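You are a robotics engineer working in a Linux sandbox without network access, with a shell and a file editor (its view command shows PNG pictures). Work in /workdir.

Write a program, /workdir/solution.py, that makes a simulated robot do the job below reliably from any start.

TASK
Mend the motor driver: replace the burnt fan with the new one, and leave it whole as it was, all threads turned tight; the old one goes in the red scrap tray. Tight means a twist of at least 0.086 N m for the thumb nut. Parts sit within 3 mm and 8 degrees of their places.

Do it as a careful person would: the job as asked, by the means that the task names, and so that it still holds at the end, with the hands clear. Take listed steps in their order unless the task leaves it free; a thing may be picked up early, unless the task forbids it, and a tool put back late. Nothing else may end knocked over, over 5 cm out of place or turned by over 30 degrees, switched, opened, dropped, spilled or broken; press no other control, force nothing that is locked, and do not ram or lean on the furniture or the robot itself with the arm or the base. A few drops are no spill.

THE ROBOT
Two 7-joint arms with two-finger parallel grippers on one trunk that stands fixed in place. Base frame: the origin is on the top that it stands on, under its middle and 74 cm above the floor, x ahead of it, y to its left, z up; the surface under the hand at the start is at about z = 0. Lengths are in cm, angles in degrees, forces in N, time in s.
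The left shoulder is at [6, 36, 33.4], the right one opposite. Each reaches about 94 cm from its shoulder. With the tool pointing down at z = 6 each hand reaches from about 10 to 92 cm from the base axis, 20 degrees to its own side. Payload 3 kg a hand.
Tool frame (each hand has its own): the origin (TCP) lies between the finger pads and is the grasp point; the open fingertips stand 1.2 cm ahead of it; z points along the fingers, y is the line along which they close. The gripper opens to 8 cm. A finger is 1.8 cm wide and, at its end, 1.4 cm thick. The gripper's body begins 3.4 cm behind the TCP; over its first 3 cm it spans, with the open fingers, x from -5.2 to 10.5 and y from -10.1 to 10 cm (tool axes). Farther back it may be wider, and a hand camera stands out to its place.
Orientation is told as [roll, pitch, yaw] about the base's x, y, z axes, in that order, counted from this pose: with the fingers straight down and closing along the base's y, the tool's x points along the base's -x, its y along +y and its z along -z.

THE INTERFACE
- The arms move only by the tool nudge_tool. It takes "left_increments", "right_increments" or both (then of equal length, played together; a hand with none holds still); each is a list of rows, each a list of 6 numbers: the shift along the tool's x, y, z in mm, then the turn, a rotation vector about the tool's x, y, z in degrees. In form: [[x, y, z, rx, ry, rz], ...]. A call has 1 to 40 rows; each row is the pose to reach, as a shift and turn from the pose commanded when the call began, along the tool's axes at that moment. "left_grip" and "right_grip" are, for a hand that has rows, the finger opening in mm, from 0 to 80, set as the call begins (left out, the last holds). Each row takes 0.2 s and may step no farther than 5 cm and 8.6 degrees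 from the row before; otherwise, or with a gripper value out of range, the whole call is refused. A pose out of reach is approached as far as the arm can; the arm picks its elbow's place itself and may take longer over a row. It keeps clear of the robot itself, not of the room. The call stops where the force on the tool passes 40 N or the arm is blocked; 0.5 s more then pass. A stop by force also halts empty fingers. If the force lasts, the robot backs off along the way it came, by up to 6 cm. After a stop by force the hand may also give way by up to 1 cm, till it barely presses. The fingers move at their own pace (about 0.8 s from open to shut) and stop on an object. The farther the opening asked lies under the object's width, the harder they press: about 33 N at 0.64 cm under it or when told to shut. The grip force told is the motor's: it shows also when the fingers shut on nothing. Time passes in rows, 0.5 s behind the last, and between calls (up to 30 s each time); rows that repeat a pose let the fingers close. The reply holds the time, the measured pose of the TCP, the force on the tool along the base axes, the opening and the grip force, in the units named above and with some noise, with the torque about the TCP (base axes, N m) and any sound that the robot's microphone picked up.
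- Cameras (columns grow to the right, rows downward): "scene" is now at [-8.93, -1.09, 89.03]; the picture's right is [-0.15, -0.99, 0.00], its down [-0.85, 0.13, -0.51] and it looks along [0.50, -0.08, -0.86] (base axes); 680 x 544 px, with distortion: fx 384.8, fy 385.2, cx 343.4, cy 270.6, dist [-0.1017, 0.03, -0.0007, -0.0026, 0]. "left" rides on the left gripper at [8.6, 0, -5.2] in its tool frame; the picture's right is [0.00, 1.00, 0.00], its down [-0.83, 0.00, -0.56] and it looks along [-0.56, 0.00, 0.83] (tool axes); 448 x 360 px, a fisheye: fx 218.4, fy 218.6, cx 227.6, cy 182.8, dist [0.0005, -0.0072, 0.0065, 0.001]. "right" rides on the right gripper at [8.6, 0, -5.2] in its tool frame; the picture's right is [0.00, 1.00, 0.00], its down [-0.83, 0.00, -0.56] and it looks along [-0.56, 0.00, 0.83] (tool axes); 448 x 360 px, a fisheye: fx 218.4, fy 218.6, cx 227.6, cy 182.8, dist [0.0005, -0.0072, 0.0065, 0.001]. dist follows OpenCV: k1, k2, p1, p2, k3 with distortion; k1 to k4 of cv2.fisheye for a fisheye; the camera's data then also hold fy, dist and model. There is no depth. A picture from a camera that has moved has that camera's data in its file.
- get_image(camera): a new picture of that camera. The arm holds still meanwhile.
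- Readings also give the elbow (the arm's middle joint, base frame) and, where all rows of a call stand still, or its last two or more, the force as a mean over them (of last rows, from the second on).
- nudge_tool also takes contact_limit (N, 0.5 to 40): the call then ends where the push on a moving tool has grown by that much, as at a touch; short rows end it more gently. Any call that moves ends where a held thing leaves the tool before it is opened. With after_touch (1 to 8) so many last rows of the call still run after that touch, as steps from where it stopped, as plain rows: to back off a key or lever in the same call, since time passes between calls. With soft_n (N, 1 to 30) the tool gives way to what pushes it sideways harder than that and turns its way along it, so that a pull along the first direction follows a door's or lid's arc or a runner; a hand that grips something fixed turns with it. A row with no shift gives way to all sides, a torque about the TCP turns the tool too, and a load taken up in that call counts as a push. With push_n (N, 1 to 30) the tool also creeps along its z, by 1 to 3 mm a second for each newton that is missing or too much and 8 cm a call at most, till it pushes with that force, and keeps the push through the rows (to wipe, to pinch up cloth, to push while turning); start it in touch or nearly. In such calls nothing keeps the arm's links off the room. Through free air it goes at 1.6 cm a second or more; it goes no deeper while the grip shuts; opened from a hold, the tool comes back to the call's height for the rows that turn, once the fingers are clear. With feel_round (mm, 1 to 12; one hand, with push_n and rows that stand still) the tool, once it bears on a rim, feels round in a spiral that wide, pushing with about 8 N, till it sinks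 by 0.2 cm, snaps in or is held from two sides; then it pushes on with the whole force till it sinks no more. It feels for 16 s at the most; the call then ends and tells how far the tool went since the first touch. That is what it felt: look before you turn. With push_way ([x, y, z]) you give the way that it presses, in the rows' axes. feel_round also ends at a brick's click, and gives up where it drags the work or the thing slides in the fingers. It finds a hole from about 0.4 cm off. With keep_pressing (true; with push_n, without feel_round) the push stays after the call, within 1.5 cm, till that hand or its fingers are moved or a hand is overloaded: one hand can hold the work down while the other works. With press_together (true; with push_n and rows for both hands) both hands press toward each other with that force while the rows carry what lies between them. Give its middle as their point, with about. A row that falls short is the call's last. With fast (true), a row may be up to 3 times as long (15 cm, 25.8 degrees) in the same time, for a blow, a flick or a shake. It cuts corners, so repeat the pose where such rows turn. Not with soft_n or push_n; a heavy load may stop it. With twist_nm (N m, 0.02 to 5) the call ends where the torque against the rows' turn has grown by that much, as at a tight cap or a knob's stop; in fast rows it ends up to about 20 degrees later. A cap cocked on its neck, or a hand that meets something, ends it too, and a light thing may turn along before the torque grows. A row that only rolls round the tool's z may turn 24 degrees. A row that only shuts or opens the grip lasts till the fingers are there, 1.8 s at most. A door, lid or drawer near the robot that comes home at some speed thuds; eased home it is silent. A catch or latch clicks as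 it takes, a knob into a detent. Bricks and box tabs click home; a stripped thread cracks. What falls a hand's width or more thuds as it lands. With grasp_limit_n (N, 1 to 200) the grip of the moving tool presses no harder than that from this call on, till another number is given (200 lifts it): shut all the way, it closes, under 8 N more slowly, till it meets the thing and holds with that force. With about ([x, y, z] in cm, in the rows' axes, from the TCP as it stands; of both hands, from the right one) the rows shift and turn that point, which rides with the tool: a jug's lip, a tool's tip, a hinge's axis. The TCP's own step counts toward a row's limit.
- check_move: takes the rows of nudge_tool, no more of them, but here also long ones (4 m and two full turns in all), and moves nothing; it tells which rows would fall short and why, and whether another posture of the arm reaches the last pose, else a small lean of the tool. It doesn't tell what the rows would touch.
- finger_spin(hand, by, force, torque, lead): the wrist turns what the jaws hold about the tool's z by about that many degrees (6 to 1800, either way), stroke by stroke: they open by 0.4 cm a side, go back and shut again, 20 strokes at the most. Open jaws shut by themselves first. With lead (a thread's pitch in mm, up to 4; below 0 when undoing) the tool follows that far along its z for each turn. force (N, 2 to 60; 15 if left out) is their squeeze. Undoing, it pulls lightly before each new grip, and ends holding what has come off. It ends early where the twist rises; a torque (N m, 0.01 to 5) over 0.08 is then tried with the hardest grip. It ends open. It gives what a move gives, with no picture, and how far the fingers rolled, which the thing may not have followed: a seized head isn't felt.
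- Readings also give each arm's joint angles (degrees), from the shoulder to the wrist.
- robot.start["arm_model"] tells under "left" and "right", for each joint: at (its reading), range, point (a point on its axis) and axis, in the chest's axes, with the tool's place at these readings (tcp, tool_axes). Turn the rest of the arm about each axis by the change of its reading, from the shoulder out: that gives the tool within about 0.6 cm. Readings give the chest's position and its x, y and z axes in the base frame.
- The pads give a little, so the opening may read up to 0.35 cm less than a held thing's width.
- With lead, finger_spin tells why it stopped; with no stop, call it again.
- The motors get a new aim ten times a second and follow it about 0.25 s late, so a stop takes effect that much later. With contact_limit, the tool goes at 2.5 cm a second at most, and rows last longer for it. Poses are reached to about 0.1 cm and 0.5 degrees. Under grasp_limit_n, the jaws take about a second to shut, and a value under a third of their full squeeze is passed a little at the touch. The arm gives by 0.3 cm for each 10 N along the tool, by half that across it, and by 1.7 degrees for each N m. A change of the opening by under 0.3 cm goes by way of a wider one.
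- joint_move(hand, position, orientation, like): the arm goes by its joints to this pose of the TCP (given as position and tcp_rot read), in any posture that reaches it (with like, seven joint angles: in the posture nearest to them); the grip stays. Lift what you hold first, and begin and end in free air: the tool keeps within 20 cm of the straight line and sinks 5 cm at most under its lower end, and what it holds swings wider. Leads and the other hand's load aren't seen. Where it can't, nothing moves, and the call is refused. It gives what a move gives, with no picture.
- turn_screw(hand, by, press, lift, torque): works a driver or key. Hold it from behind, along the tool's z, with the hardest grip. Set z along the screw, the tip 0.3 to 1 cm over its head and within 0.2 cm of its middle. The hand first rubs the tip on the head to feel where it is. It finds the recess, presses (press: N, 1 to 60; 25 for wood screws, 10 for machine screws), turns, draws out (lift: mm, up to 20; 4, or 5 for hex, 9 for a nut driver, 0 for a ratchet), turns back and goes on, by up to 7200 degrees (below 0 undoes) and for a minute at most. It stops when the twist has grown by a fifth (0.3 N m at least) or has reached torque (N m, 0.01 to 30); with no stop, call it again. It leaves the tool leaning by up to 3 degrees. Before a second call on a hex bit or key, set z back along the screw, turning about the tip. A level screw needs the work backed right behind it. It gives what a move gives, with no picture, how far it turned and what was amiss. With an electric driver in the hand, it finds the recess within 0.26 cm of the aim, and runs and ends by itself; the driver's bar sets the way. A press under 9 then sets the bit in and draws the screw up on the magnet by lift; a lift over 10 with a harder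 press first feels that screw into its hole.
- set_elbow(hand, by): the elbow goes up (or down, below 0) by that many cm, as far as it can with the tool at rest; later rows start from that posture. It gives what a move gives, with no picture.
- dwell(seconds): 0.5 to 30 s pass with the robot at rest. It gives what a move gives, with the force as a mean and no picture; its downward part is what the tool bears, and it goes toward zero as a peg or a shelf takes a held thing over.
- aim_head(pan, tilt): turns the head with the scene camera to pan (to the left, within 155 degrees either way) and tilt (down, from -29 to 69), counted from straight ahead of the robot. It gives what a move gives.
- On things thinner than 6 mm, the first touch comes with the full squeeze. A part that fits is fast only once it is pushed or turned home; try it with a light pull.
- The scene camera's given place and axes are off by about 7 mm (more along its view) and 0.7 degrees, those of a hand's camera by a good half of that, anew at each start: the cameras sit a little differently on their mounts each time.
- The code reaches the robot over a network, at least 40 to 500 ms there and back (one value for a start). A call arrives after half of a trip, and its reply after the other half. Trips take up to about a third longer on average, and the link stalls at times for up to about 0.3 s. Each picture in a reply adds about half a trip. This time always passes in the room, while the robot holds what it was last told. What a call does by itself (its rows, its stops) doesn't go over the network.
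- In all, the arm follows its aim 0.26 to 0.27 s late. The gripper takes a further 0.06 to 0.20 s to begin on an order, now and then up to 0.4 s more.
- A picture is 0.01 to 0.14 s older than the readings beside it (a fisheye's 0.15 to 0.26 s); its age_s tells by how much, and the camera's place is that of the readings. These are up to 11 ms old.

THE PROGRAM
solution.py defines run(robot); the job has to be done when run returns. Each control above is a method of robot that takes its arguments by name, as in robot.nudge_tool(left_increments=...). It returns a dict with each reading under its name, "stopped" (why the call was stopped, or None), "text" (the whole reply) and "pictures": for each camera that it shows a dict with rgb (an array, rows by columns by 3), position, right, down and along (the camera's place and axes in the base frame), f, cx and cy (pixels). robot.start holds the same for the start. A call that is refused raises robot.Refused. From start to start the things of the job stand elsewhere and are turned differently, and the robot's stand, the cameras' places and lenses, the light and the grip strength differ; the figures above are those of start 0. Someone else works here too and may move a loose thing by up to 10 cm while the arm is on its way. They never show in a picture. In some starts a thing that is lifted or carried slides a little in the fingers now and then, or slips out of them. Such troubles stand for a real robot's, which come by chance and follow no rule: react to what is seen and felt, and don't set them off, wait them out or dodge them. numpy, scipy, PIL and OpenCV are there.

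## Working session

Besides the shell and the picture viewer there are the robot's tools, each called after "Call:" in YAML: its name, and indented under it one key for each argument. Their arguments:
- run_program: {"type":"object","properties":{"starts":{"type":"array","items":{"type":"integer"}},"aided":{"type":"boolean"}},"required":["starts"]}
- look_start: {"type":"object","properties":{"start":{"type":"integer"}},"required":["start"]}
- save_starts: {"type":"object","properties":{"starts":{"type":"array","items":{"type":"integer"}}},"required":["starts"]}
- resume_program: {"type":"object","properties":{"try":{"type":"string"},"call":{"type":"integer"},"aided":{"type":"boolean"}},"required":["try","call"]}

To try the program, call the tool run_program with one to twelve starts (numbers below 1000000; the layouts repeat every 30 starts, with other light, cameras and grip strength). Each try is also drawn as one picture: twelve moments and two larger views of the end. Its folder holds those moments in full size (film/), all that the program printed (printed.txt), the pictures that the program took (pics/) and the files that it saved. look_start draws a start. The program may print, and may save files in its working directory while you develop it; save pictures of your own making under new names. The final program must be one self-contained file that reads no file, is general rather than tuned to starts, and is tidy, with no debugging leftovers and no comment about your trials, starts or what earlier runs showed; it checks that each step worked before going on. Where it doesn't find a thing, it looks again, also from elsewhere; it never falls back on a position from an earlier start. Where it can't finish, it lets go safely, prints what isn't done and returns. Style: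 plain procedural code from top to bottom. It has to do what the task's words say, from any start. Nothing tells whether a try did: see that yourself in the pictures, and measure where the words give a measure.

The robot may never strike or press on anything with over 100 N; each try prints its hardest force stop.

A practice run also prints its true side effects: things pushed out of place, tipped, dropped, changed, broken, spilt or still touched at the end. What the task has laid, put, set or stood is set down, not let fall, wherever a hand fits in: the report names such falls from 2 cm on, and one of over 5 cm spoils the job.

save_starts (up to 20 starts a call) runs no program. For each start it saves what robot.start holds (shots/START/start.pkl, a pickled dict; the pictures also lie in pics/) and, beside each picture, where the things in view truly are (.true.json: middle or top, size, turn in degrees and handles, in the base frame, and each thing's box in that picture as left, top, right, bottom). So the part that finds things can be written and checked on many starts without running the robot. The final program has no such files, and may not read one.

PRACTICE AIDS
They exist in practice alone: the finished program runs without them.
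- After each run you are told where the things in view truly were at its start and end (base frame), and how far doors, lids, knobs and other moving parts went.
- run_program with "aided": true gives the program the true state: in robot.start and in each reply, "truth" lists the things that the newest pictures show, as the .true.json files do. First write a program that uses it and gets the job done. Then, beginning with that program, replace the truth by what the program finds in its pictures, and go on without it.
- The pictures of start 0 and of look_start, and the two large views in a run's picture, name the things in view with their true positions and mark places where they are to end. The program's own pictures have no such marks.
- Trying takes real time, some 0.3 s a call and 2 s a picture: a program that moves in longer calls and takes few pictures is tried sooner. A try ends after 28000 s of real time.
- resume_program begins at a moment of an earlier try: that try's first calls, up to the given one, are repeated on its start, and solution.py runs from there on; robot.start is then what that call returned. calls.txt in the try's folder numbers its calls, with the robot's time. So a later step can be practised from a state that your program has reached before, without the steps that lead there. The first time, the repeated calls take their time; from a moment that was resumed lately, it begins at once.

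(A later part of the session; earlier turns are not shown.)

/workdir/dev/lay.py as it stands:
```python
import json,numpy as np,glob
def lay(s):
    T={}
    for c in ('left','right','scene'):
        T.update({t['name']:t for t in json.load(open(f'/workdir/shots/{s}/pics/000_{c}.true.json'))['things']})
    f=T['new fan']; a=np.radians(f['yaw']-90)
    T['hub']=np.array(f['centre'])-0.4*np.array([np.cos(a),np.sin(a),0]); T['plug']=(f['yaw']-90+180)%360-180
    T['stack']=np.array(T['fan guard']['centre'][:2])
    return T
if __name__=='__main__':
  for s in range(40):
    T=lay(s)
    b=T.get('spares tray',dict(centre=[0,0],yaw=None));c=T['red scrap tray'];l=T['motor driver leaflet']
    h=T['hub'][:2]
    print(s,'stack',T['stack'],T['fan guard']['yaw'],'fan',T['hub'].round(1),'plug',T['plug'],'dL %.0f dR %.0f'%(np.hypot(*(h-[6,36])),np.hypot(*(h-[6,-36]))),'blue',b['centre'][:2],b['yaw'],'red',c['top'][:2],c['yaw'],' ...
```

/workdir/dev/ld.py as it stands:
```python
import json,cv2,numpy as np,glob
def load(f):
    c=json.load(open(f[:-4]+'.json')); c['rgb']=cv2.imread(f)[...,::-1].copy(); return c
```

```bash
cd /workdir && cat src/5_job.py dev/log.py dev/ed.py dev/h.py
```

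```text
# ---------------------------------------------------------------- handling the parts

def level_grip(name):
    """The hand's pose on an upright part, with the fingertips just above the part's underside."""
    return frame(z=1.7 if name in FANS else 1.45 if name in STUDS else 1.4)


def grips(name):
    """Ways to hold a part: cost, the hand's pose in the part's frame, and the opening to come with."""
    core = HEIGHT[name] - (1.0 if name in FANS else 0.45)
    for yaw, lean, extra, spare in itertools.product(range(0, 360, 15 if name in STUDS else 90),
                                                     (0, 15, -15, 30, -30), (0, 0.3, 0.9), (1.2, 0.6)):
        depth = level_grip(name)[2, 3] - core + extra
        if depth > 0.2 + HEIGHT[name] - core + 0.45:
            continue
        across_plug = name in FANS and yaw % 180 == 90
        grip = frame(z=core, yaw=yaw) @ frame(pitch=lean) @ frame(z=depth)
        cost = 3 * (lean != 0) + abs(lean) / 15 + 5 * across_plug + 1.5 * extra + 0.5 * (spare < 1)
        if name not in STUDS:
            cost += 0.3 * (yaw != 0) + 4 * (yaw == 90)
        yield cost, grip, WIDTH[name] + spare + 1.6 * across_plug


def grip_room(name, pose, grip, opening, blocks):
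    """The room that the open hand has round itself at this grip."""
    points = apply(pose @ grip, hand_points(opening))
    return distances(points, blocks).min() if points[:, 2].min() > floor_under(pose[None, :3, 3])[0] + 0.1 else -1


def best_grip(name, refused):
    """Hand, grip and opening for a part that lies free; the left hand is preferred."""
    pose, blocks, options = places[name], obstacles(name), []
    for cost, grip, opening in grips(name):
        room = grip_room(name, pose, grip, opening, blocks)
        if room > 0.1:
            cost += 4 * max(0, 0.8 - room) + abs(yaw_of(pose @ grip)) / 900
            options += [(cost, "left", grip, opening), (cost + 8, "right", grip, opening)]
    unreachable = list(refused)
    for _, hand, grip, opening in sorted(options, key=lambda option: option[0]):
        goal = pose @ grip
        if any(hand == user and turn_between(goal, tried) < 7 for user, tried in unreachable):
            continue
        if posture(hand, goal) is not None and posture(hand, hover_over(goal)) is not None:
            if distances(apply(hover_over(goal), hand_points(opening)), blocks).min() > 0.1:
                return hand, grip, opening
        unreachable.append((hand, goal))
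    raise Setback(f"no hand reaches the {name}")


def hover_over(goal):
    return at_height(goal, max(HOVER, goal[2, 3] + 3.5))


def take_hold(hand, name, pose):
    """Note the part, last seen at pose, as held; the fingers have centred it and turned it square."""
    inside = inv(hand_pose(hand)) @ pose
    skew = yaw_of(inside) if name in STUDS else wrapped(4 * yaw_of(inside)) / 4
    inside = inside @ frame(yaw=-skew)
    if name not in FANS or round(yaw_of(inside) / 90) % 2 == 0:
        inside[1, 3] = 0
    held.update(name=name, hand=hand, pose=inside, width=gap(hand))
    places.pop(name, None)


def check_hold():
    if gap(held["hand"]) < held["width"] - 0.5:
        name = held["name"]
        held.clear()
        raise Setback(f"the {name} has slipped out of the fingers")


def follow_slide(pic):
    """Measure anew how the held part sits between the fingers."""
    check_hold()
    tool, shape = hand_pose(held["hand"]), shape_in(pic, held["name"])
    known = tool @ held["pose"]
    spots = apply(tool, lattice(steps(1.6, 0.1), [0], steps(0.8, 0.1)) + held["pose"][:3, 3])
    turns = [unshifted(tool @ frame(pitch=pitch) @ held["pose"]) for pitch in steps(32, 4)]
    poses = [fitted(pic, shape, start, (0.3, 0.2, 0.2, 1, 3, 3), (3, 2, 1.5))
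             for start in (known, best_pose(pic, shape, spots, turns, 0.1))]
    pose = poses[int(score(pic, shape, poses[1]) > score(pic, shape, poses[0]) + 0.03)]
    if turn_between(pose, known) < 2.5:
        pose = fitted(pic, shape, frame(*pose[:3, 3]) @ unshifted(known), (0.2, 0.2, 0.2, 0, 0, 0), (2, 1.5))
    if score(pic, shape, pose) > 0.35:
        held["pose"] = inv(tool) @ pose


def carrying_to(pose):
    """The hand's pose that brings the held part to this pose."""
    return pose @ inv(held["pose"])


def close_on(robot, hand, name, pose):
    set_grip(robot, hand, 0)
    if not WIDTH[name] - 0.35 < gap(hand) < WIDTH[name] + 0.9 * (name in FANS) + 0.15:
        set_grip(robot, hand, min(gap(hand) + 1.2, 8))
        raise Setback(f"the fingers missed the {name}")
    take_hold(hand, name, pose)


def hover_for_grip(robot, name):
    """Bring a hand over the free part, and make sure from there of the part's place and of the grip."""
    refused = []
    for _ in range(12):
        if name not in places:
            search(robot, name)
        hand, grip, opening = best_grip(name, refused)
        if hand not in calibrated:
            calibrate(robot, hand)
        park(robot, other(hand))
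        goal = places[name] @ grip
        try:
            travel(robot, hand, hover_over(goal))
        except Setback:
            refused.append((hand, goal))
            continue
        set_grip(robot, hand, opening)
        pic = picture(robot, hand)
        for tray in TRAYS.keys() & places.keys():
            if apart(places[tray], goal) < 16:
                tray_seen(pic, tray)
        if not recognised(pic, name):
            del places[name]
            continue
        choice, grip, opening = best_grip(name, refused)
        goal = places[name] @ grip
        if choice == hand and apart(goal, hand_pose(hand)) < 1.5 and turn_between(goal, hand_pose(hand)) < 8:
            rows = rows_to(hand, goal, 5).tolist()
            if "every row is in reach" in robot.check_move(**{hand + "_increments": rows})["text"]:
                return hand, grip, opening
            refused.append((hand, goal))
    raise Setback(f"no hand gets over the {name}")


def pick_up(robot, name):
    hand, grip, opening = hover_for_grip(robot, name)
    pose = places[name]
    if abs(gap(hand) - opening) > 0.3:
        set_grip(robot, hand, opening)
    travel(robot, hand, raised(pose @ grip, HEIGHT[name] + 0.8))
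    pic = picture(robot, hand)
    close = fitted(pic, shape_in(pic, name), pose)
    if score(pic, shape_in(pic, name), close) < 0.45 or apart(close, pose) > 0.5:
        raise Setback(f"the {name} has been moved")
    places[name] = pose = pose @ frame(*(inv(pose) @ close)[:2, 3]) if name in STUDS else close
    settle(robot, hand, raised(pose @ grip, HEIGHT[name] + 0.3))
    if not glide(robot, hand, pose @ grip, 0.3, 4) and hand_pose(hand)[2, 3] > (pose @ grip)[2, 3] + 0.3:
        raise Setback(f"the fingers met something beside the {name}")
    close_on(robot, hand, name, pose)
    glide(robot, hand, raised(hand_pose(hand), 3), touch=15)
    check_hold()


def resting_places(name):
    """Poses at which the held part could be set down, nearest first."""
    here = hand_pose(held["hand"]) @ held["pose"]
    if name == "burnt fan":
        options = lattice(steps(2, 1), steps(2, 1), [TRAY_FLOOR], range(0, 360, 30))
        poses = [places["scrap tray"] @ frame(*option) for option in options]
        costs = norm(options[:, :2], axis=1) + [turn_between(pose, here) / 100 for pose in poses]
    else:
        spots = table_spots(2)
        spots = spots[(distances(spots + [0, 0, 0.5], obstacles()) > WIDTH[name] / 2 + 3) & (floor_under(spots) == 0)
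                      & (spots[:, 0] > 12) & (spots[:, 1] > -30) & (spots[:, 1] < 42)]
        poses = [frame(*spot, yaw_of(places["driver"]) + yaw) for spot in spots for yaw in (0, 90, 180, 270)]
        costs = [apart(pose, places["driver"]) + 0.3 * apart(pose, here) + turn_between(pose, here) / 15
                 + max(0, 22 - pose[0, 3]) for pose in poses]
    return [poses[index] for index in np.argsort(costs)]


def resting_place(name, refused):
    """The nearest place where the held part can be set down, and picked up again by the left hand."""
    blocks, hand, grip = obstacles(), held["hand"], inv(held["pose"])
    margin = 0.6 if name == "burnt fan" else 1.2
    for pose in resting_places(name):
        if any(apart(pose, tried) < reach and turn_between(pose, tried) < turn for tried, reach, turn in refused):
            continue
        uses = [[(hand, grip, held["width"] + 1)]]
        if name != "burnt fan":
            uses.append([("left", frame(yaw=yaw) @ level_grip(name), WIDTH[name] + 1.2) for yaw in (0, 180)])
        if distances(apply(pose, part_points(name)), blocks).min() < margin:
            continue
        if all(any(distances(apply(pose @ way, hand_points(opening)), blocks).min() > margin
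                   and reaches(user, pose @ way) for user, way, opening in ways) for ways in uses):
            return pose
    raise Setback(f"there is no room for the {name}")


def reaches(hand, goal):
    """Whether the arm works at ease at this pose and above it."""
    shoulder = frame(*readings["arm_model"][hand]["point"][0])
    return 31 < apart(goal, shoulder) < 78 and posture(hand, goal) is not None and posture(hand, hover_over(goal)) is not None


def hover_for_rest(robot):
    """Carry the held part over a place that is seen to be free for it."""
    name, hand, refused = held["name"], held["hand"], []
    for _ in range(10):
        pose = resting_place(name, refused)
        try:
            travel(robot, hand, hover_over(carrying_to(pose)))
        except Setback:
            refused.append((pose, 2.5, 20))
            continue
        pic = picture(robot, hand)
        follow_slide(pic)
        if name == "burnt fan":
            before = places["scrap tray"]
            if not tray_seen(pic, "scrap tray"):
                survey_again(robot, ["scrap tray"])
            elif apart(before, places["scrap tray"]) < 1.5:
                return places["scrap tray"] @ inv(before) @ pose
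        elif is_bare(pic, name, pose @ frame(yaw=-yaw_of(held["pose"]))):
            return pose
        else:
            refused.append((pose, WIDTH[name] + 1, 360))
    raise Setback(f"no free place is reached with the {name}")


def let_go(robot):
    hand = held["hand"]
    set_grip(robot, hand, min(held["width"] + 1.1, 8))
    held.clear()
    glide(robot, hand, raised(hand_pose(hand), 3), touch=15)


def put_down(robot):
    """Set the held part down: the burnt fan in the scrap tray, any other on the table."""
    name, hand = held["name"], held["hand"]
    pose = hover_for_rest(robot)
    travel(robot, hand, raised(carrying_to(pose), 3.2 if name == "burnt fan" else 2))
    follow_slide(picture(robot, hand))
    if not glide(robot, hand, raised(carrying_to(pose), 0.5), touch=4):
        raise Setback(f"the {name} met something on its way down")
    glide(robot, hand, raised(carrying_to(pose), -0.6), 0.08, 2.5)
    check_hold()
    let_go(robot)
    places[name] = pose
    travel(robot, hand, hover_over(hand_pose(hand)))
    if not recognised(picture(robot, hand), name):
        del places[name]
        raise Setback(f"the {name} doesn't stand where it was put")


# ---------------------------------------------------------------- the steps of the job

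def spin(robot, by, **options):
    """Turn the nut between the fingers; gives the reason why the turning ended."""
    return noted(robot.finger_spin(hand="left", by=by, lead=np.copysign(0.7, by), **options))["stopped"] or ""


def reach_onto_stack(robot, name, grip):
    """Bring the open fingers round a part that sits on the driver."""
    goal = seat(name) @ grip
    set_grip(robot, "left", WIDTH[name] + 1.2)
    travel(robot, "left", at_height(goal, HOVER))
    settle(robot, "left", raised(goal, HEIGHT[name] + 0.3))
    if not glide(robot, "left", goal, 0.3, 4):
        raise Setback(f"the fingers met something beside the {name}")


def unscrew(robot, name):
    measure_driver(robot)
    reach_onto_stack(robot, name, level_grip(name))
    for _ in range(6):
        reason = spin(robot, -1800, force=35)
        if "come off" in reason:
            take_hold("left", name, hand_pose("left") @ inv(level_grip(name)))
            return
        if reason:
            break
    raise Setback(f"the {name} doesn't come off: {reason}")


def take_off(robot, name):
    """Take the top part off the driver and set it down."""
    if name in mounted:
        if name in STUDS:
            unscrew(robot, name)
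        else:
            if not is_seated(measure_driver(robot), name):
                raise Setback(f"the {name} is not seen on the driver")
            reach_onto_stack(robot, name, level_grip(name))
            close_on(robot, "left", name, seat(name))
        if not glide(robot, "left", carrying_to(at_height(hand_pose("left") @ held["pose"], STUD_TIP + 1.5)), 0.3, 12):
            raise Setback(f"the {name} sticks on the studs")
        mounted.remove(name)
        check_hold()
    elif not held:
        if name not in places:
            search(robot, name)
        if name != "burnt fan" and places[name][2, 3] < LID / 2:
            return
        pick_up(robot, name)
    put_down(robot)


def fit_to_mount():
    """Whether the left hand holds the part so that it can go on the studs."""
    name, pose = held["name"], held["pose"]
    quarter = round(yaw_of(pose) / 90) % 4
    return (held["hand"] == "left" and tilt_of(pose) < 6 and abs(pose[0, 3]) < 1.5
            and quarter != 3 and not (name in FANS and quarter == 1))


def press(robot, rows, force, **options):
    """Let the hand creep straight down till it pushes with this force; gives the held part's height."""
    down = hand_pose("left")[2, :3] * [1, -1, 1]
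    nudge(robot, "left", np.zeros((rows, 6)), push_n=force, push_way=down.tolist(), **options)
    check_hold()
    return (hand_pose("left") @ held["pose"])[2, 3]


def slip_over_studs(robot, name):
    """Lower the held part over the studs: a plate down to its seat, a nut to the start of its thread."""
    follow_slide(measure_driver(robot))
    entry = at_height(seat(name), STUD_TIP + 0.25)
    travel(robot, "left", raised(carrying_to(entry), 1.6))
    follow_slide(picture(robot, "left"))
    if not fit_to_mount():
        raise Setback(f"the {name} has slid too far in the fingers")
    settle(robot, "left", carrying_to(entry))
    bottom = STUD_TIP - 0.25 if name in STUDS else SEAT[name] + 0.12
    height = press(robot, 6 + int(3.5 * (STUD_TIP - SEAT[name])), 4)
    if height > STUD_TIP - 0.2:
        height = press(robot, 3, 5, feel_round=3)
    for _ in range(2):
        if bottom < height < STUD_TIP - 0.2:
            height = press(robot, 15, 8)
    if height > bottom:
        glide(robot, "left", raised(carrying_to(entry), 1.6), 0.3, 15)
        raise Setback(f"the {name} doesn't go down on the studs")


def tighten(robot, name):
    for _ in range(6):
        reason = spin(robot, 1800, force=20, torque=TIGHT)
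        if "twist" in reason:
            return
        if reason:
            break
    raise Setback(f"the {name} doesn't turn tight: {reason}")


def put_on(robot, name):
    """Fetch a part and fix it in its place on the driver."""
    for _ in range(4):
        if not held:
            pick_up(robot, name)
        if fit_to_mount():
            break
        put_down(robot)
    else:
        raise Setback(f"the {name} can't be gripped the right way")
    slip_over_studs(robot, name)
    mounted.append(name)
    if name in STUDS:
        held.clear()
        tighten(robot, name)
        glide(robot, "left", at_height(hand_pose("left"), HOVER), touch=15)
    else:
        let_go(robot)
        if not is_seated(measure_driver(robot), name):
            raise Setback(f"the {name} doesn't sit right")


JOB = ([(take_off, name) for name in ("near nut", "far nut", "guard", "filter", "burnt fan")]
       + [(put_on, name) for name in ("new fan", "filter", "guard", "far nut", "near nut")])


def back_off(robot):
    for hand in PARKED:
        if hand_pose(hand)[2, 3] < HOVER:
            glide(robot, hand, at_height(hand_pose(hand), HOVER), touch=15)


def run(robot):
    noted(robot.start)
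    mounted[:] = ["burnt fan", "filter", "guard", *STUDS]
    set_up(robot)
    for step, name in JOB:
        for _ in range(4):
            try:
                step(robot, name)
                break
            except Setback as setback:
                print(f"Trying again: {setback}.")
                back_off(robot)
        else:
            print("Not done:", step.__name__, name)
            return
    park(robot, "left")
    print("The driver is mended.")


# ================= development logging
import time as _time, functools as _ft
_depth = [0]
def _v(T):
    return np.round(np.r_[T[:3, 3], Rotation.from_matrix(T[:3, :3]).as_euler("ZYX", degrees=True)], 2).tolist()
def _s(a):
    if isinstance(a, np.ndarray) and a.shape == (4, 4): return str(_v(a)).replace(' ', '')
    if isinstance(a, (tuple, list)) and len(a) < 5: return '(' + ' '.join(_s(b) for b in a) + ')'
    if isinstance(a, dict) and 'rgb' in a: return 'pic'
    if isinstance(a, (float, np.floating)): return '%.2f' % a
    if isinstance(a, (str, int, bool, np.bool_)) or a is None: return str(a)
    return ''
def _p(*a): print('%6.0f' % readings.get('time_s', 0), ' ' * _depth[0], *a, flush=True)
def _extra(r):
    return ' / '.join(l for l in r['text'].split('\n') if l and not l.startswith(('left_', 'right_', 'chest', 'head', 'time_s', 'left joints', 'right joints')))[:200]
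def _wrap(name, enter=False, state=None):
    f = globals()[name]
    @_ft.wraps(f)
    def g(*a, **k):
        args = ' '.join(filter(None, (_s(x) for x in a))) + ''.join(' %s=%s' % i for i in k.items())
        if enter: _p('>', name, args); _depth[0] += 1
        try: r = f(*a, **k)
        except Setback as e:
            _p('!', name, args, e); raise
        finally: _depth[0] -= enter
        if not enter or r is not None or state: _p(name, args, '->', _s(r), state(*a) if state else '')
        return r
    globals()[name] = g
def _hand(robot=None, h='left', *a):
    h = h if h in ('left', 'right') else 'left'
    return 'at %s gap %.2f F%s T%s %s' % (_s(hand_pose(h)), gap(h), readings[h + '_ft_force'], readings[h + '_ft_torque'][2], _extra(readings))
for _n in ('set_up', 'take_off', 'put_on', 'pick_up', 'put_down', 'search', 'survey_again', 'unscrew', 'slip_over_studs', 'tighten', 'calibrate'): _wrap(_n, True)
for _n in ('best_grip', 'resting_place', 'is_seated', 'is_bare', 'spotted', 'aligned_by_lid', 'survey'): _wrap(_n)
_wrap('tray_seen', state=lambda p, n: _s(places[n]))
for _n in ('glide', 'press', 'spin', 'settle', 'travel', 'set_grip'): _wrap(_n, state=_hand)
for _n in ('take_hold', 'follow_slide'): _wrap(_n, state=lambda *a: _s(held['pose']))
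_swing = swing
def swing(robot, hand, goal, angles):
    ok = _swing(robot, hand, goal, angles)
    if not ok: _p('REFUSED', hand, _s(goal), np.round(angles))
    elif _extra(readings): _p('swing said', _extra(readings))
    return ok
_picture = picture
_seen = {}; _log = []
def picture(robot, camera):
    noted(robot.dwell(seconds=0.5))
    r = robot.get_image(camera=camera)
    out = []
    for t in r.get('truth', []):
        if 'centre' in t and 'rotor' not in t['name']:
            key = (t['name'], tuple(t['centre']), t['yaw'], t['tilt'])
            if key not in _seen: _seen[key] = 1; out.append('%s %s y%s t%s' % key)
    _seen['n'] = _seen.get('n', 0) + 1
    _p('picture', _seen['n'], camera, '; '.join(out))
    pic = r['pictures'][camera]
    place = (given_place(pic) if camera == "scene" else hand_pose(camera)) @ cameras[camera]
    _log.append(dict(camera=camera, place=place, hand=None if camera == 'scene' else hand_pose(camera), places=dict(places), held=dict(held), mounted=list(mounted), truth=r.get('truth'), time=readings['time_s']))
    return prepared(pic, place)
_run = run
def run(robot):
    try: _run(robot)
    finally:
        import pickle; pickle.dump(_log, open('log.pkl', 'wb'))
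        print('cameras', {k: _s(v) for k, v in cameras.items() if k != 'lid'})
        print('\n'.join([' ' * 100] * 32))
def sub(path, old, new, count=1):
    s=open(path).read(); assert old in s, (path, old[:60]); open(path,'w').write(s.replace(old,new,count))
def between(path, a, b, new):
    s=open(path).read(); i=s.index(a); j=s.index(b,i) if b else len(s); open(path,'w').write(s[:i]+new+s[j:])
H,V,R,L,J=('/workdir/src/'+n for n in ('1_head.py','2_vision.py','3_room.py','4_look.py','5_job.py'))
import sys,glob,json,pickle,time; sys.path.insert(0,'/workdir/dev')
for f in sorted(glob.glob('/workdir/src/[0-9]_*.py')): exec(compile(open(f).read(),f,'exec'))
from ld import load
from lay import lay
np.set_printoptions(suppress=True,linewidth=200)
def vec(T): return np.r_[T[:3,3],Rotation.from_matrix(T[:3,:3]).as_euler('ZYX',degrees=True)]
def draw(pic,shape,pose,sc=3,im=None,edges=True):
    if im is None: im=cv2.resize(pic['rgb'][...,::-1],None,fx=sc,fy=sc,interpolation=cv2.INTER_CUBIC)
    seen=inv(pic['place'])@pose
    for u in pixels(pic,apply(seen,outline(shape,inv(seen)[:3,3]))): cv2.circle(im,tuple(np.round((u+0.5)*sc-0.5).astype(int).tolist()),1,(0,0,255),-1)
    if edges:
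        for u in edges_near(pic,shape,seen,1.5)[1]: cv2.circle(im,tuple(np.round((u+0.5)*sc-0.5).astype(int).tolist()),1,(0,255,0),-1)
    return im
def crop(pic,shape,pose,sc=3,half=200,**k):
    im=draw(pic,shape,pose,sc,**k); u=(pixels(pic,apply(inv(pic['place'])@pose,shape[:,:3])).mean(0)*sc).astype(int)
    im=cv2.copyMakeBorder(im,half,half,half,half,0); u=np.clip(u,0,[im.shape[1]-2*half,im.shape[0]-2*half]); return im[u[1]:u[1]+2*half,u[0]:u[0]+2*half].copy()
def sheet(ims,cols,out='/tmp/a.png'):
    ims=list(ims)
    while len(ims)%cols: ims.append(ims[0]*0)
    cv2.imwrite(out,np.vstack([np.hstack(ims[i:i+cols]) for i in range(0,len(ims),cols)]))

def raw(f):
    p=load(f); return prepared(p,given_place(p))
def shot(run,n):
    """picture n (as numbered in the log) of a run, with the program's state restored"""
    e=pickle.load(open(f'/workdir/runs/{run}/log.pkl','rb'))[n-1]
    f=[f for f in sorted(glob.glob(f'/workdir/runs/{run}/pics/*.png'),key=lambda f:int(f.split('/')[-1].split('_')[0])) if not f.split('/')[-1].startswith('000_')][n-1]
    readings.update(pickle.load(open('/workdir/shots/0/start.pkl','rb')))
    places.clear(); places.update(e['places']); held.clear(); held.update(e['held']); mounted[:]=e['mounted']
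    if e['hand'] is not None: readings[e['camera']+'_position']=e['hand'][:3,3]; readings[e['camera']+'_tcp_rot']=vec(e['hand'])[3:][::-1]
    return dict(prepared(load(f),e['place']),file=f,truth=e['truth'])
```

Call:
run_program:
  starts: [2,7,0]
  aided: true

```text
start 2: the program ran to its end; ended at 265 s after 36 calls; force stops 0; side effects: driver nut is still touched; picture: runs/017_start2/film.png
truly, at the start (base frame, cm): new fan middle [33.5, 7.7, 1.0], turned -178.0 degrees; dust filter middle [32.1, -8.7, 7.4], turned -90.0 degrees; fan guard middle [32.1, -8.7, 8.3], turned -90.0 degrees; thumb nut middle [30.1, -6.7, 9.5], turned -90.0 degrees; thumb nut middle [34.1, -10.7, 9.5], turned -90.0 degrees; burnt fan middle [31.7, -8.7, 6.0], turned -90.0 degrees; red scrap tray top [32.5, -30.7, 0.4], turned -97.0 degrees; motor driver leaflet middle [56.5, -17.9, 13.3], turned -83.0 degrees; scrap tray middle [32.5, -30.7, 1.5], turned -97.0 degrees; new fan rotor middle [33.5, 7.3, 1.0], turned to -0.0 degrees (shut 0.0, open 360.0); spares tray middle [32.1, 20.3, 0.7], turned -114.0 degrees; motor driver middle [31.0, -6.2, 4.8], turned -90.0 degrees
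truly, at the end (base frame, cm): new fan middle [33.5, 7.7, 1.0], turned -178.0 degrees; dust filter middle [32.0, -8.6, 7.4], turned -91.0 degrees; fan guard middle [32.0, -8.6, 8.3], turned -91.0 degrees; thumb nut middle [30.0, -6.7, 12.6], turned -13.0 degrees; thumb nut middle [34.0, -10.7, 9.5], turned -91.0 degrees; burnt fan middle [31.6, -8.6, 6.0], turned -91.0 degrees; red scrap tray top [32.5, -30.7, 0.4], turned -97.0 degrees; motor driver middle [30.9, -6.1, 4.8], turned -91.0 degrees; new fan rotor middle [33.5, 7.3, 1.0], turned to -0.0 degrees (shut 0.0, open 360.0); scrap tray middle [32.5, -30.7, 1.5], turned -97.0 degrees; motor driver leaflet middle [56.5, -17.9, 13.3], turned -83.0 degrees; spares tray middle [32.1, 20.3, 0.7], turned -114.0 degrees
truly, parts that move: new fan rotor turns from 0 (shut) to 360 (open) degrees: -0 at the start, -0 to -0 on the way, -0 at the end

start 7: the program ran to its end; ended at 604 s after 154 calls; force stops 0; side effects: none; picture: runs/017_start7/film.png
truly, at the start (base frame, cm): new fan middle [20.4, 22.1, 1.0], turned 89.0 degrees; dust filter middle [27.1, 6.3, 7.4], turned -90.0 degrees; fan guard middle [27.1, 6.3, 8.3], turned -90.0 degrees; thumb nut middle [25.1, 8.3, 9.5], turned -90.0 degrees; thumb nut middle [29.1, 4.3, 9.5], turned -90.0 degrees; burnt fan middle [26.7, 6.3, 6.0], turned -90.0 degrees; red scrap tray top [28.6, -22.1, 0.4], turned -67.0 degrees; motor driver leaflet middle [49.5, 15.5, 13.3], turned -92.0 degrees; scrap tray middle [28.6, -22.1, 1.5], turned -67.0 degrees; spares tray middle [20.8, 34.1, 0.7], turned -90.0 degrees; new fan rotor middle [20.0, 22.1, 1.0], turned to -0.0 degrees (shut 0.0, open 360.0); motor driver middle [26.0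, 8.8, 4.8], turned -90.0 degrees
truly, at the end (base frame, cm): new fan middle [20.4, 22.1, 1.0], turned 89.0 degrees; dust filter middle [40.0, -18.0, 0.5], turned -90.0 degrees; fan guard middle [20.0, -10.1, 0.5], turned -91.0 degrees; thumb nut middle [24.1, -3.9, 0.7], turned -7.0 degrees; thumb nut middle [34.0, -2.0, 0.7], turned -92.0 degrees; burnt fan middle [28.0, -22.0, 1.4], turned -97.0 degrees; red scrap tray top [28.6, -22.1, 0.4], turned -67.0 degrees; burnt fan rotor middle [28.4, -22.1, 1.4], turned to 0.1 degrees (shut 0.0, open 360.0); scrap tray middle [28.6, -22.1, 1.5], turned -67.0 degrees; motor driver middle [25.9, 8.8, 4.8], turned -90.0 degrees; motor driver leaflet middle [49.5, 15.5, 13.3], turned -92.0 degrees
truly, parts that move: new fan rotor turns from 0 (shut) to 360 (open) degrees: -0 at the start, -0 to -0 on the way, -0 at the end; burnt fan rotor turns from 0 (shut) to 360 (open) degrees: 0 at the start, 0 to 0.1 on the way, 0.1 at the end

start 0: the program ran to its end; ended at 1102 s after 340 calls; force stops 0; side effects: none; picture: runs/017_start0/film.png
truly, at the start (base frame, cm): new fan middle [21.9, 11.7, 1.0], turned 51.0 degrees; dust filter middle [27.1, -3.7, 7.4], turned -90.0 degrees; fan guard middle [27.1, -3.7, 8.3], turned -90.0 degrees; thumb nut middle [25.1, -1.7, 9.5], turned -90.0 degrees; thumb nut middle [29.1, -5.7, 9.5], turned -90.0 degrees; burnt fan middle [26.7, -3.7, 6.0], turned -90.0 degrees; red scrap tray top [26.2, -28.9, 0.4], turned -84.0 degrees; motor driver leaflet middle [47.8, -6.3, 13.3], turned -92.0 degrees; motor driver middle [26.0, -1.2, 4.8], turned -90.0 degrees; new fan rotor middle [21.6, 12.0, 1.0], turned to -0.0 degrees (shut 0.0, open 360.0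); spares tray middle [25.6, 25.4, 0.7], turned -65.0 degrees; scrap tray middle [26.2, -28.9, 1.5], turned -84.0 degrees
truly, at the end (base frame, cm): new fan middle [25.8, -3.2, 6.0], turned -96.0 degrees; dust filter middle [26.2, -3.3, 7.4], turned -96.0 degrees; fan guard middle [26.2, -3.3, 8.3], turned -96.0 degrees; thumb nut middle [24.4, -1.0, 9.5], turned -138.0 degrees; thumb nut middle [28.0, -5.4, 9.5], turned -53.0 degrees; burnt fan middle [25.7, -29.0, 1.4], turned -84.0 degrees; red scrap tray top [26.2, -28.9, 0.4], turned -84.0 degrees
truly, parts that move: new fan rotor turns from 0 (shut) to 360 (open) degrees: -0 at the start, -0.1 to 9 on the way, 8.6 at the end; burnt fan rotor turns from 0 (shut) to 360 (open) degrees: 0 at the start, 0 to 0 on the way, 0 at the end
```

```bash
cd /workdir; grep -v '^ *$' runs/017_start2/printed.txt | cut -c1-220 | tail -40; echo ------; grep -v '^ *$' runs/017_start7/printed.txt | cut -c1-220 | tail -50
```

```text
   264   ! travel left [24.0,-20.0,13.0,90.08,0.0,0.0] the left hand has no clear way
   264   resting_place near nut (([30.0,-18.0,0.0,90.08,0.0,0.0] 2.50 20) ([26.0,-18.0,0.0,90.08,0.0,0.0] 2.50 20) ([22.0,-16.0,0.0,90.08,0.0,0.0] 2.50 20) ([24.0,-20.0,0.0,90.08,0.0,0.0] 2.50 20)) -> [40.0,-16.0,0.0,0.0
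   264   ! travel left [40.0,-16.0,13.0,0.08,0.0,-0.0] the left hand has no clear way
   264   resting_place near nut -> [20.0,0.0,0.0,90.08,0.0,0.0] 
   264   ! travel left [20.0,0.0,13.0,90.08,0.0,0.0] the left hand has no clear way
   264   resting_place near nut -> [22.0,-16.0,0.0,0.08,0.0,0.0] 
   264   ! travel left [22.0,-16.0,13.0,0.08,0.0,-0.0] the left hand has no clear way
   264   resting_place near nut -> [20.0,-8.0,0.0,0.08,0.0,0.0] 
   264   ! travel left [20.0,-8.0,13.0,0.08,0.0,-0.0] the left hand has no clear way
   264   resting_place near nut -> [20.0,-18.0,0.0,90.08,0.0,0.0] 
   264   ! travel left [20.0,-18.0,13.0,90.08,0.0,0.0] the left hand has no clear way
   264   resting_place near nut -> [22.0,-22.0,0.0,90.08,0.0,0.0] 
   264   ! travel left [22.0,-22.0,13.0,90.08,0.0,0.0] the left hand has no clear way
   264   ! put_down  no free place is reached with the near nut
Trying again: no free place is reached with the near nut.
   264  > put_down 
   264   resting_place near nut () -> [30.0,-18.0,0.0,90.08,0.0,0.0] 
   264   ! travel left [30.0,-18.0,13.0,90.08,0.0,0.0] the left hand has no clear way
   264   resting_place near nut (([30.0,-18.0,0.0,90.08,0.0,0.0] 2.50 20)) -> [26.0,-18.0,0.0,90.08,0.0,0.0] 
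   264   ! travel left [26.0,-18.0,13.0,90.08,0.0,0.0] the left hand has no clear way
   264   resting_place near nut (([30.0,-18.0,0.0,90.08,0.0,0.0] 2.50 20) ([26.0,-18.0,0.0,90.08,0.0,0.0] 2.50 20)) -> [22.0,-16.0,0.0,90.08,0.0,0.0] 
   264   ! travel left [22.0,-16.0,13.0,90.08,0.0,0.0] the left hand has no clear way
   264   resting_place near nut (([30.0,-18.0,0.0,90.08,0.0,0.0] 2.50 20) ([26.0,-18.0,0.0,90.08,0.0,0.0] 2.50 20) ([22.0,-16.0,0.0,90.08,0.0,0.0] 2.50 20)) -> [24.0,-20.0,0.0,90.08,0.0,0.0] 
   264   ! travel left [24.0,-20.0,13.0,90.08,0.0,0.0] the left hand has no clear way
   264   resting_place near nut (([30.0,-18.0,0.0,90.08,0.0,0.0] 2.50 20) ([26.0,-18.0,0.0,90.08,0.0,0.0] 2.50 20) ([22.0,-16.0,0.0,90.08,0.0,0.0] 2.50 20) ([24.0,-20.0,0.0,90.08,0.0,0.0] 2.50 20)) -> [40.0,-16.0,0.0,0.0
   264   ! travel left [40.0,-16.0,13.0,0.08,0.0,-0.0] the left hand has no clear way
   264   resting_place near nut -> [20.0,0.0,0.0,90.08,0.0,0.0] 
   264   ! travel left [20.0,0.0,13.0,90.08,0.0,0.0] the left hand has no clear way
   264   resting_place near nut -> [22.0,-16.0,0.0,0.08,0.0,0.0] 
   264   ! travel left [22.0,-16.0,13.0,0.08,0.0,-0.0] the left hand has no clear way
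   264   resting_place near nut -> [20.0,-8.0,0.0,0.08,0.0,0.0] 
   264   ! travel left [20.0,-8.0,13.0,0.08,0.0,-0.0] the left hand has no clear way
   264   resting_place near nut -> [20.0,-18.0,0.0,90.08,0.0,0.0] 
   264   ! travel left [20.0,-18.0,13.0,90.08,0.0,0.0] the left hand has no clear way
   264   resting_place near nut -> [22.0,-22.0,0.0,90.08,0.0,0.0] 
   264   ! travel left [22.0,-22.0,13.0,90.08,0.0,0.0] the left hand has no clear way
   264   ! put_down  no free place is reached with the near nut
Trying again: no free place is reached with the near nut.
Not done: take_off near nut
cameras {'left': '[-8.51,0.05,5.27,89.93,-0.03,145.42]', 'right': '[-8.6,0.02,5.17,90.06,-0.0,145.73]', 'scene': '[-0.21,1.18,-0.53,-0.0,0.0,-0.0]'}
------
   566  glide left [27.02,6.21,12.77,-0.1,0.0,0.2] 0.30 12 -> True at [26.99,6.21,12.75,-0.2,0.0,0.2] gap 4.93 F[-0.1, 0.1, -0.5] T-0.03 
   566  > put_down 
   566   resting_place burnt fan () -> [28.27,-21.94,0.4,-7.14,-0.0,-0.0] 
   569   travel left [28.27,-21.95,13.0,-7.14,-0.0,0.2] -> None at [28.21,-21.97,13.0,-7.0,-0.1,0.2] gap 4.93 F[-0.2, -0.8, -0.7] T-0.02 
   570   picture 25 left burnt fan (27.8, -21.9, 12.3) y-97.0 t0
   570   follow_slide pic -> None [-0.05,0.01,-1.63,0.0,0.0,-0.2]
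   570   tray_seen pic scrap tray -> True [28.45,-22.11,0.0,23.05,-0.0,-0.0]
   572   travel left [28.5,-22.13,5.23,-6.95,-0.0,0.2] -> None at [28.51,-22.13,5.27,-6.9,-0.1,0.2] gap 4.93 F[-0.5, -0.4, -0.2] T-0.01 
   573   picture 26 left burnt fan (28.1, -22.1, 4.6) y-97.0 t0
   573   follow_slide pic -> None [-0.05,0.01,-1.63,0.0,0.0,-0.2]
   576   glide left [28.5,-22.13,2.53,-6.95,-0.0,0.2] touch=4 -> True at [28.49,-22.23,2.51,-6.9,-0.1,0.2] gap 4.93 F[0.5, -0.9, 0.3] T0.0 
   578   glide left [28.5,-22.13,1.43,-6.95,-0.0,0.2] 0.08 2.50 -> False at [28.46,-22.1,2.08,-6.9,-0.1,0.1] gap 4.93 F[0.8, 0.3, 1.5] T0.01 stopped in row 7 (left hand): the force on the tool changed by as much as was a
   580   set_grip left 6.03 -> None at [28.46,-22.1,2.07,-6.9,-0.1,0.2] gap 6.06 F[0.3, 0.5, -1.0] T-0.01 
   582   glide left [28.46,-22.1,5.07,-6.9,-0.1,0.2] touch=15 -> True at [28.5,-22.06,5.08,-6.9,-0.1,0.1] gap 6.06 F[0.1, -0.3, -0.1] T-0.02 
   583   travel left [28.5,-22.06,13.0,-6.9,-0.1,0.1] -> None at [28.46,-22.08,12.98,-7.0,-0.1,0.1] gap 6.06 F[0.1, 0.3, -0.1] T0.02 
   584   picture 27 left burnt fan (28.0, -22.0, 1.4) y-97.0 t0
   584   spotted pic burnt fan 0.15 -> [28.43,-22.11,0.4,-7.12,0.0,-0.0] 
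   584  > pick_up new fan
   584   best_grip new fan () -> (right [0.0,0.0,1.7,0.0,0.0,0.0] 5.60) 
   584   > calibrate right
   584    ! travel left [10.0,78.0,48.0,90.0,0.0,0.0] the left hand has no clear way
   584    ! calibrate right the left hand has no clear way
   584   ! pick_up new fan the left hand has no clear way
Trying again: the left hand has no clear way.
   591  glide left [28.47,-22.1,13.0,-6.9,-0.1,0.2] touch=15 -> True at [28.47,-22.1,12.98,-6.9,-0.1,0.2] gap 6.06 F[0.0, 0.3, -0.2] T0.0 
   591  > pick_up new fan
   591   best_grip new fan () -> (right [0.0,0.0,1.7,0.0,0.0,0.0] 5.60) 
   591   > calibrate right
   591    ! travel left [10.0,78.0,48.0,90.0,0.0,0.0] the left hand has no clear way
   591    ! calibrate right the left hand has no clear way
   591   ! pick_up new fan the left hand has no clear way
Trying again: the left hand has no clear way.
   597  glide left [28.47,-22.1,13.0,-6.9,-0.1,0.2] touch=15 -> True at [28.47,-22.1,12.98,-6.9,-0.1,0.2] gap 6.06 F[-0.4, 0.2, 0.5] T-0.01 
   597  > pick_up new fan
   597   best_grip new fan () -> (right [0.0,0.0,1.7,0.0,0.0,0.0] 5.60) 
   597   > calibrate right
   597    ! travel left [10.0,78.0,48.0,90.0,0.0,0.0] the left hand has no clear way
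   597    ! calibrate right the left hand has no clear way
   597   ! pick_up new fan the left hand has no clear way
Trying again: the left hand has no clear way.
   604  glide left [28.47,-22.1,13.0,-6.9,-0.1,0.2] touch=15 -> True at [28.48,-22.09,13.07,-6.9,-0.1,0.1] gap 6.06 F[-0.3, -0.3, -0.8] T-0.02 
   604  > pick_up new fan
   604   best_grip new fan () -> (right [0.0,0.0,1.7,0.0,0.0,0.0] 5.60) 
   604   > calibrate right
   604    ! travel left [10.0,78.0,48.0,90.0,0.0,0.0] the left hand has no clear way
   604    ! calibrate right the left hand has no clear way
   604   ! pick_up new fan the left hand has no clear way
Trying again: the left hand has no clear way.
Not done: put_on new fan
cameras {'left': '[-9.19,-0.06,5.16,90.17,-0.14,145.97]', 'right': '[-8.6,0.0,5.17,89.96,-0.1,145.76]', 'scene': '[-0.64,-0.55,0.22,-0.0,0.0,-0.0]'}
```

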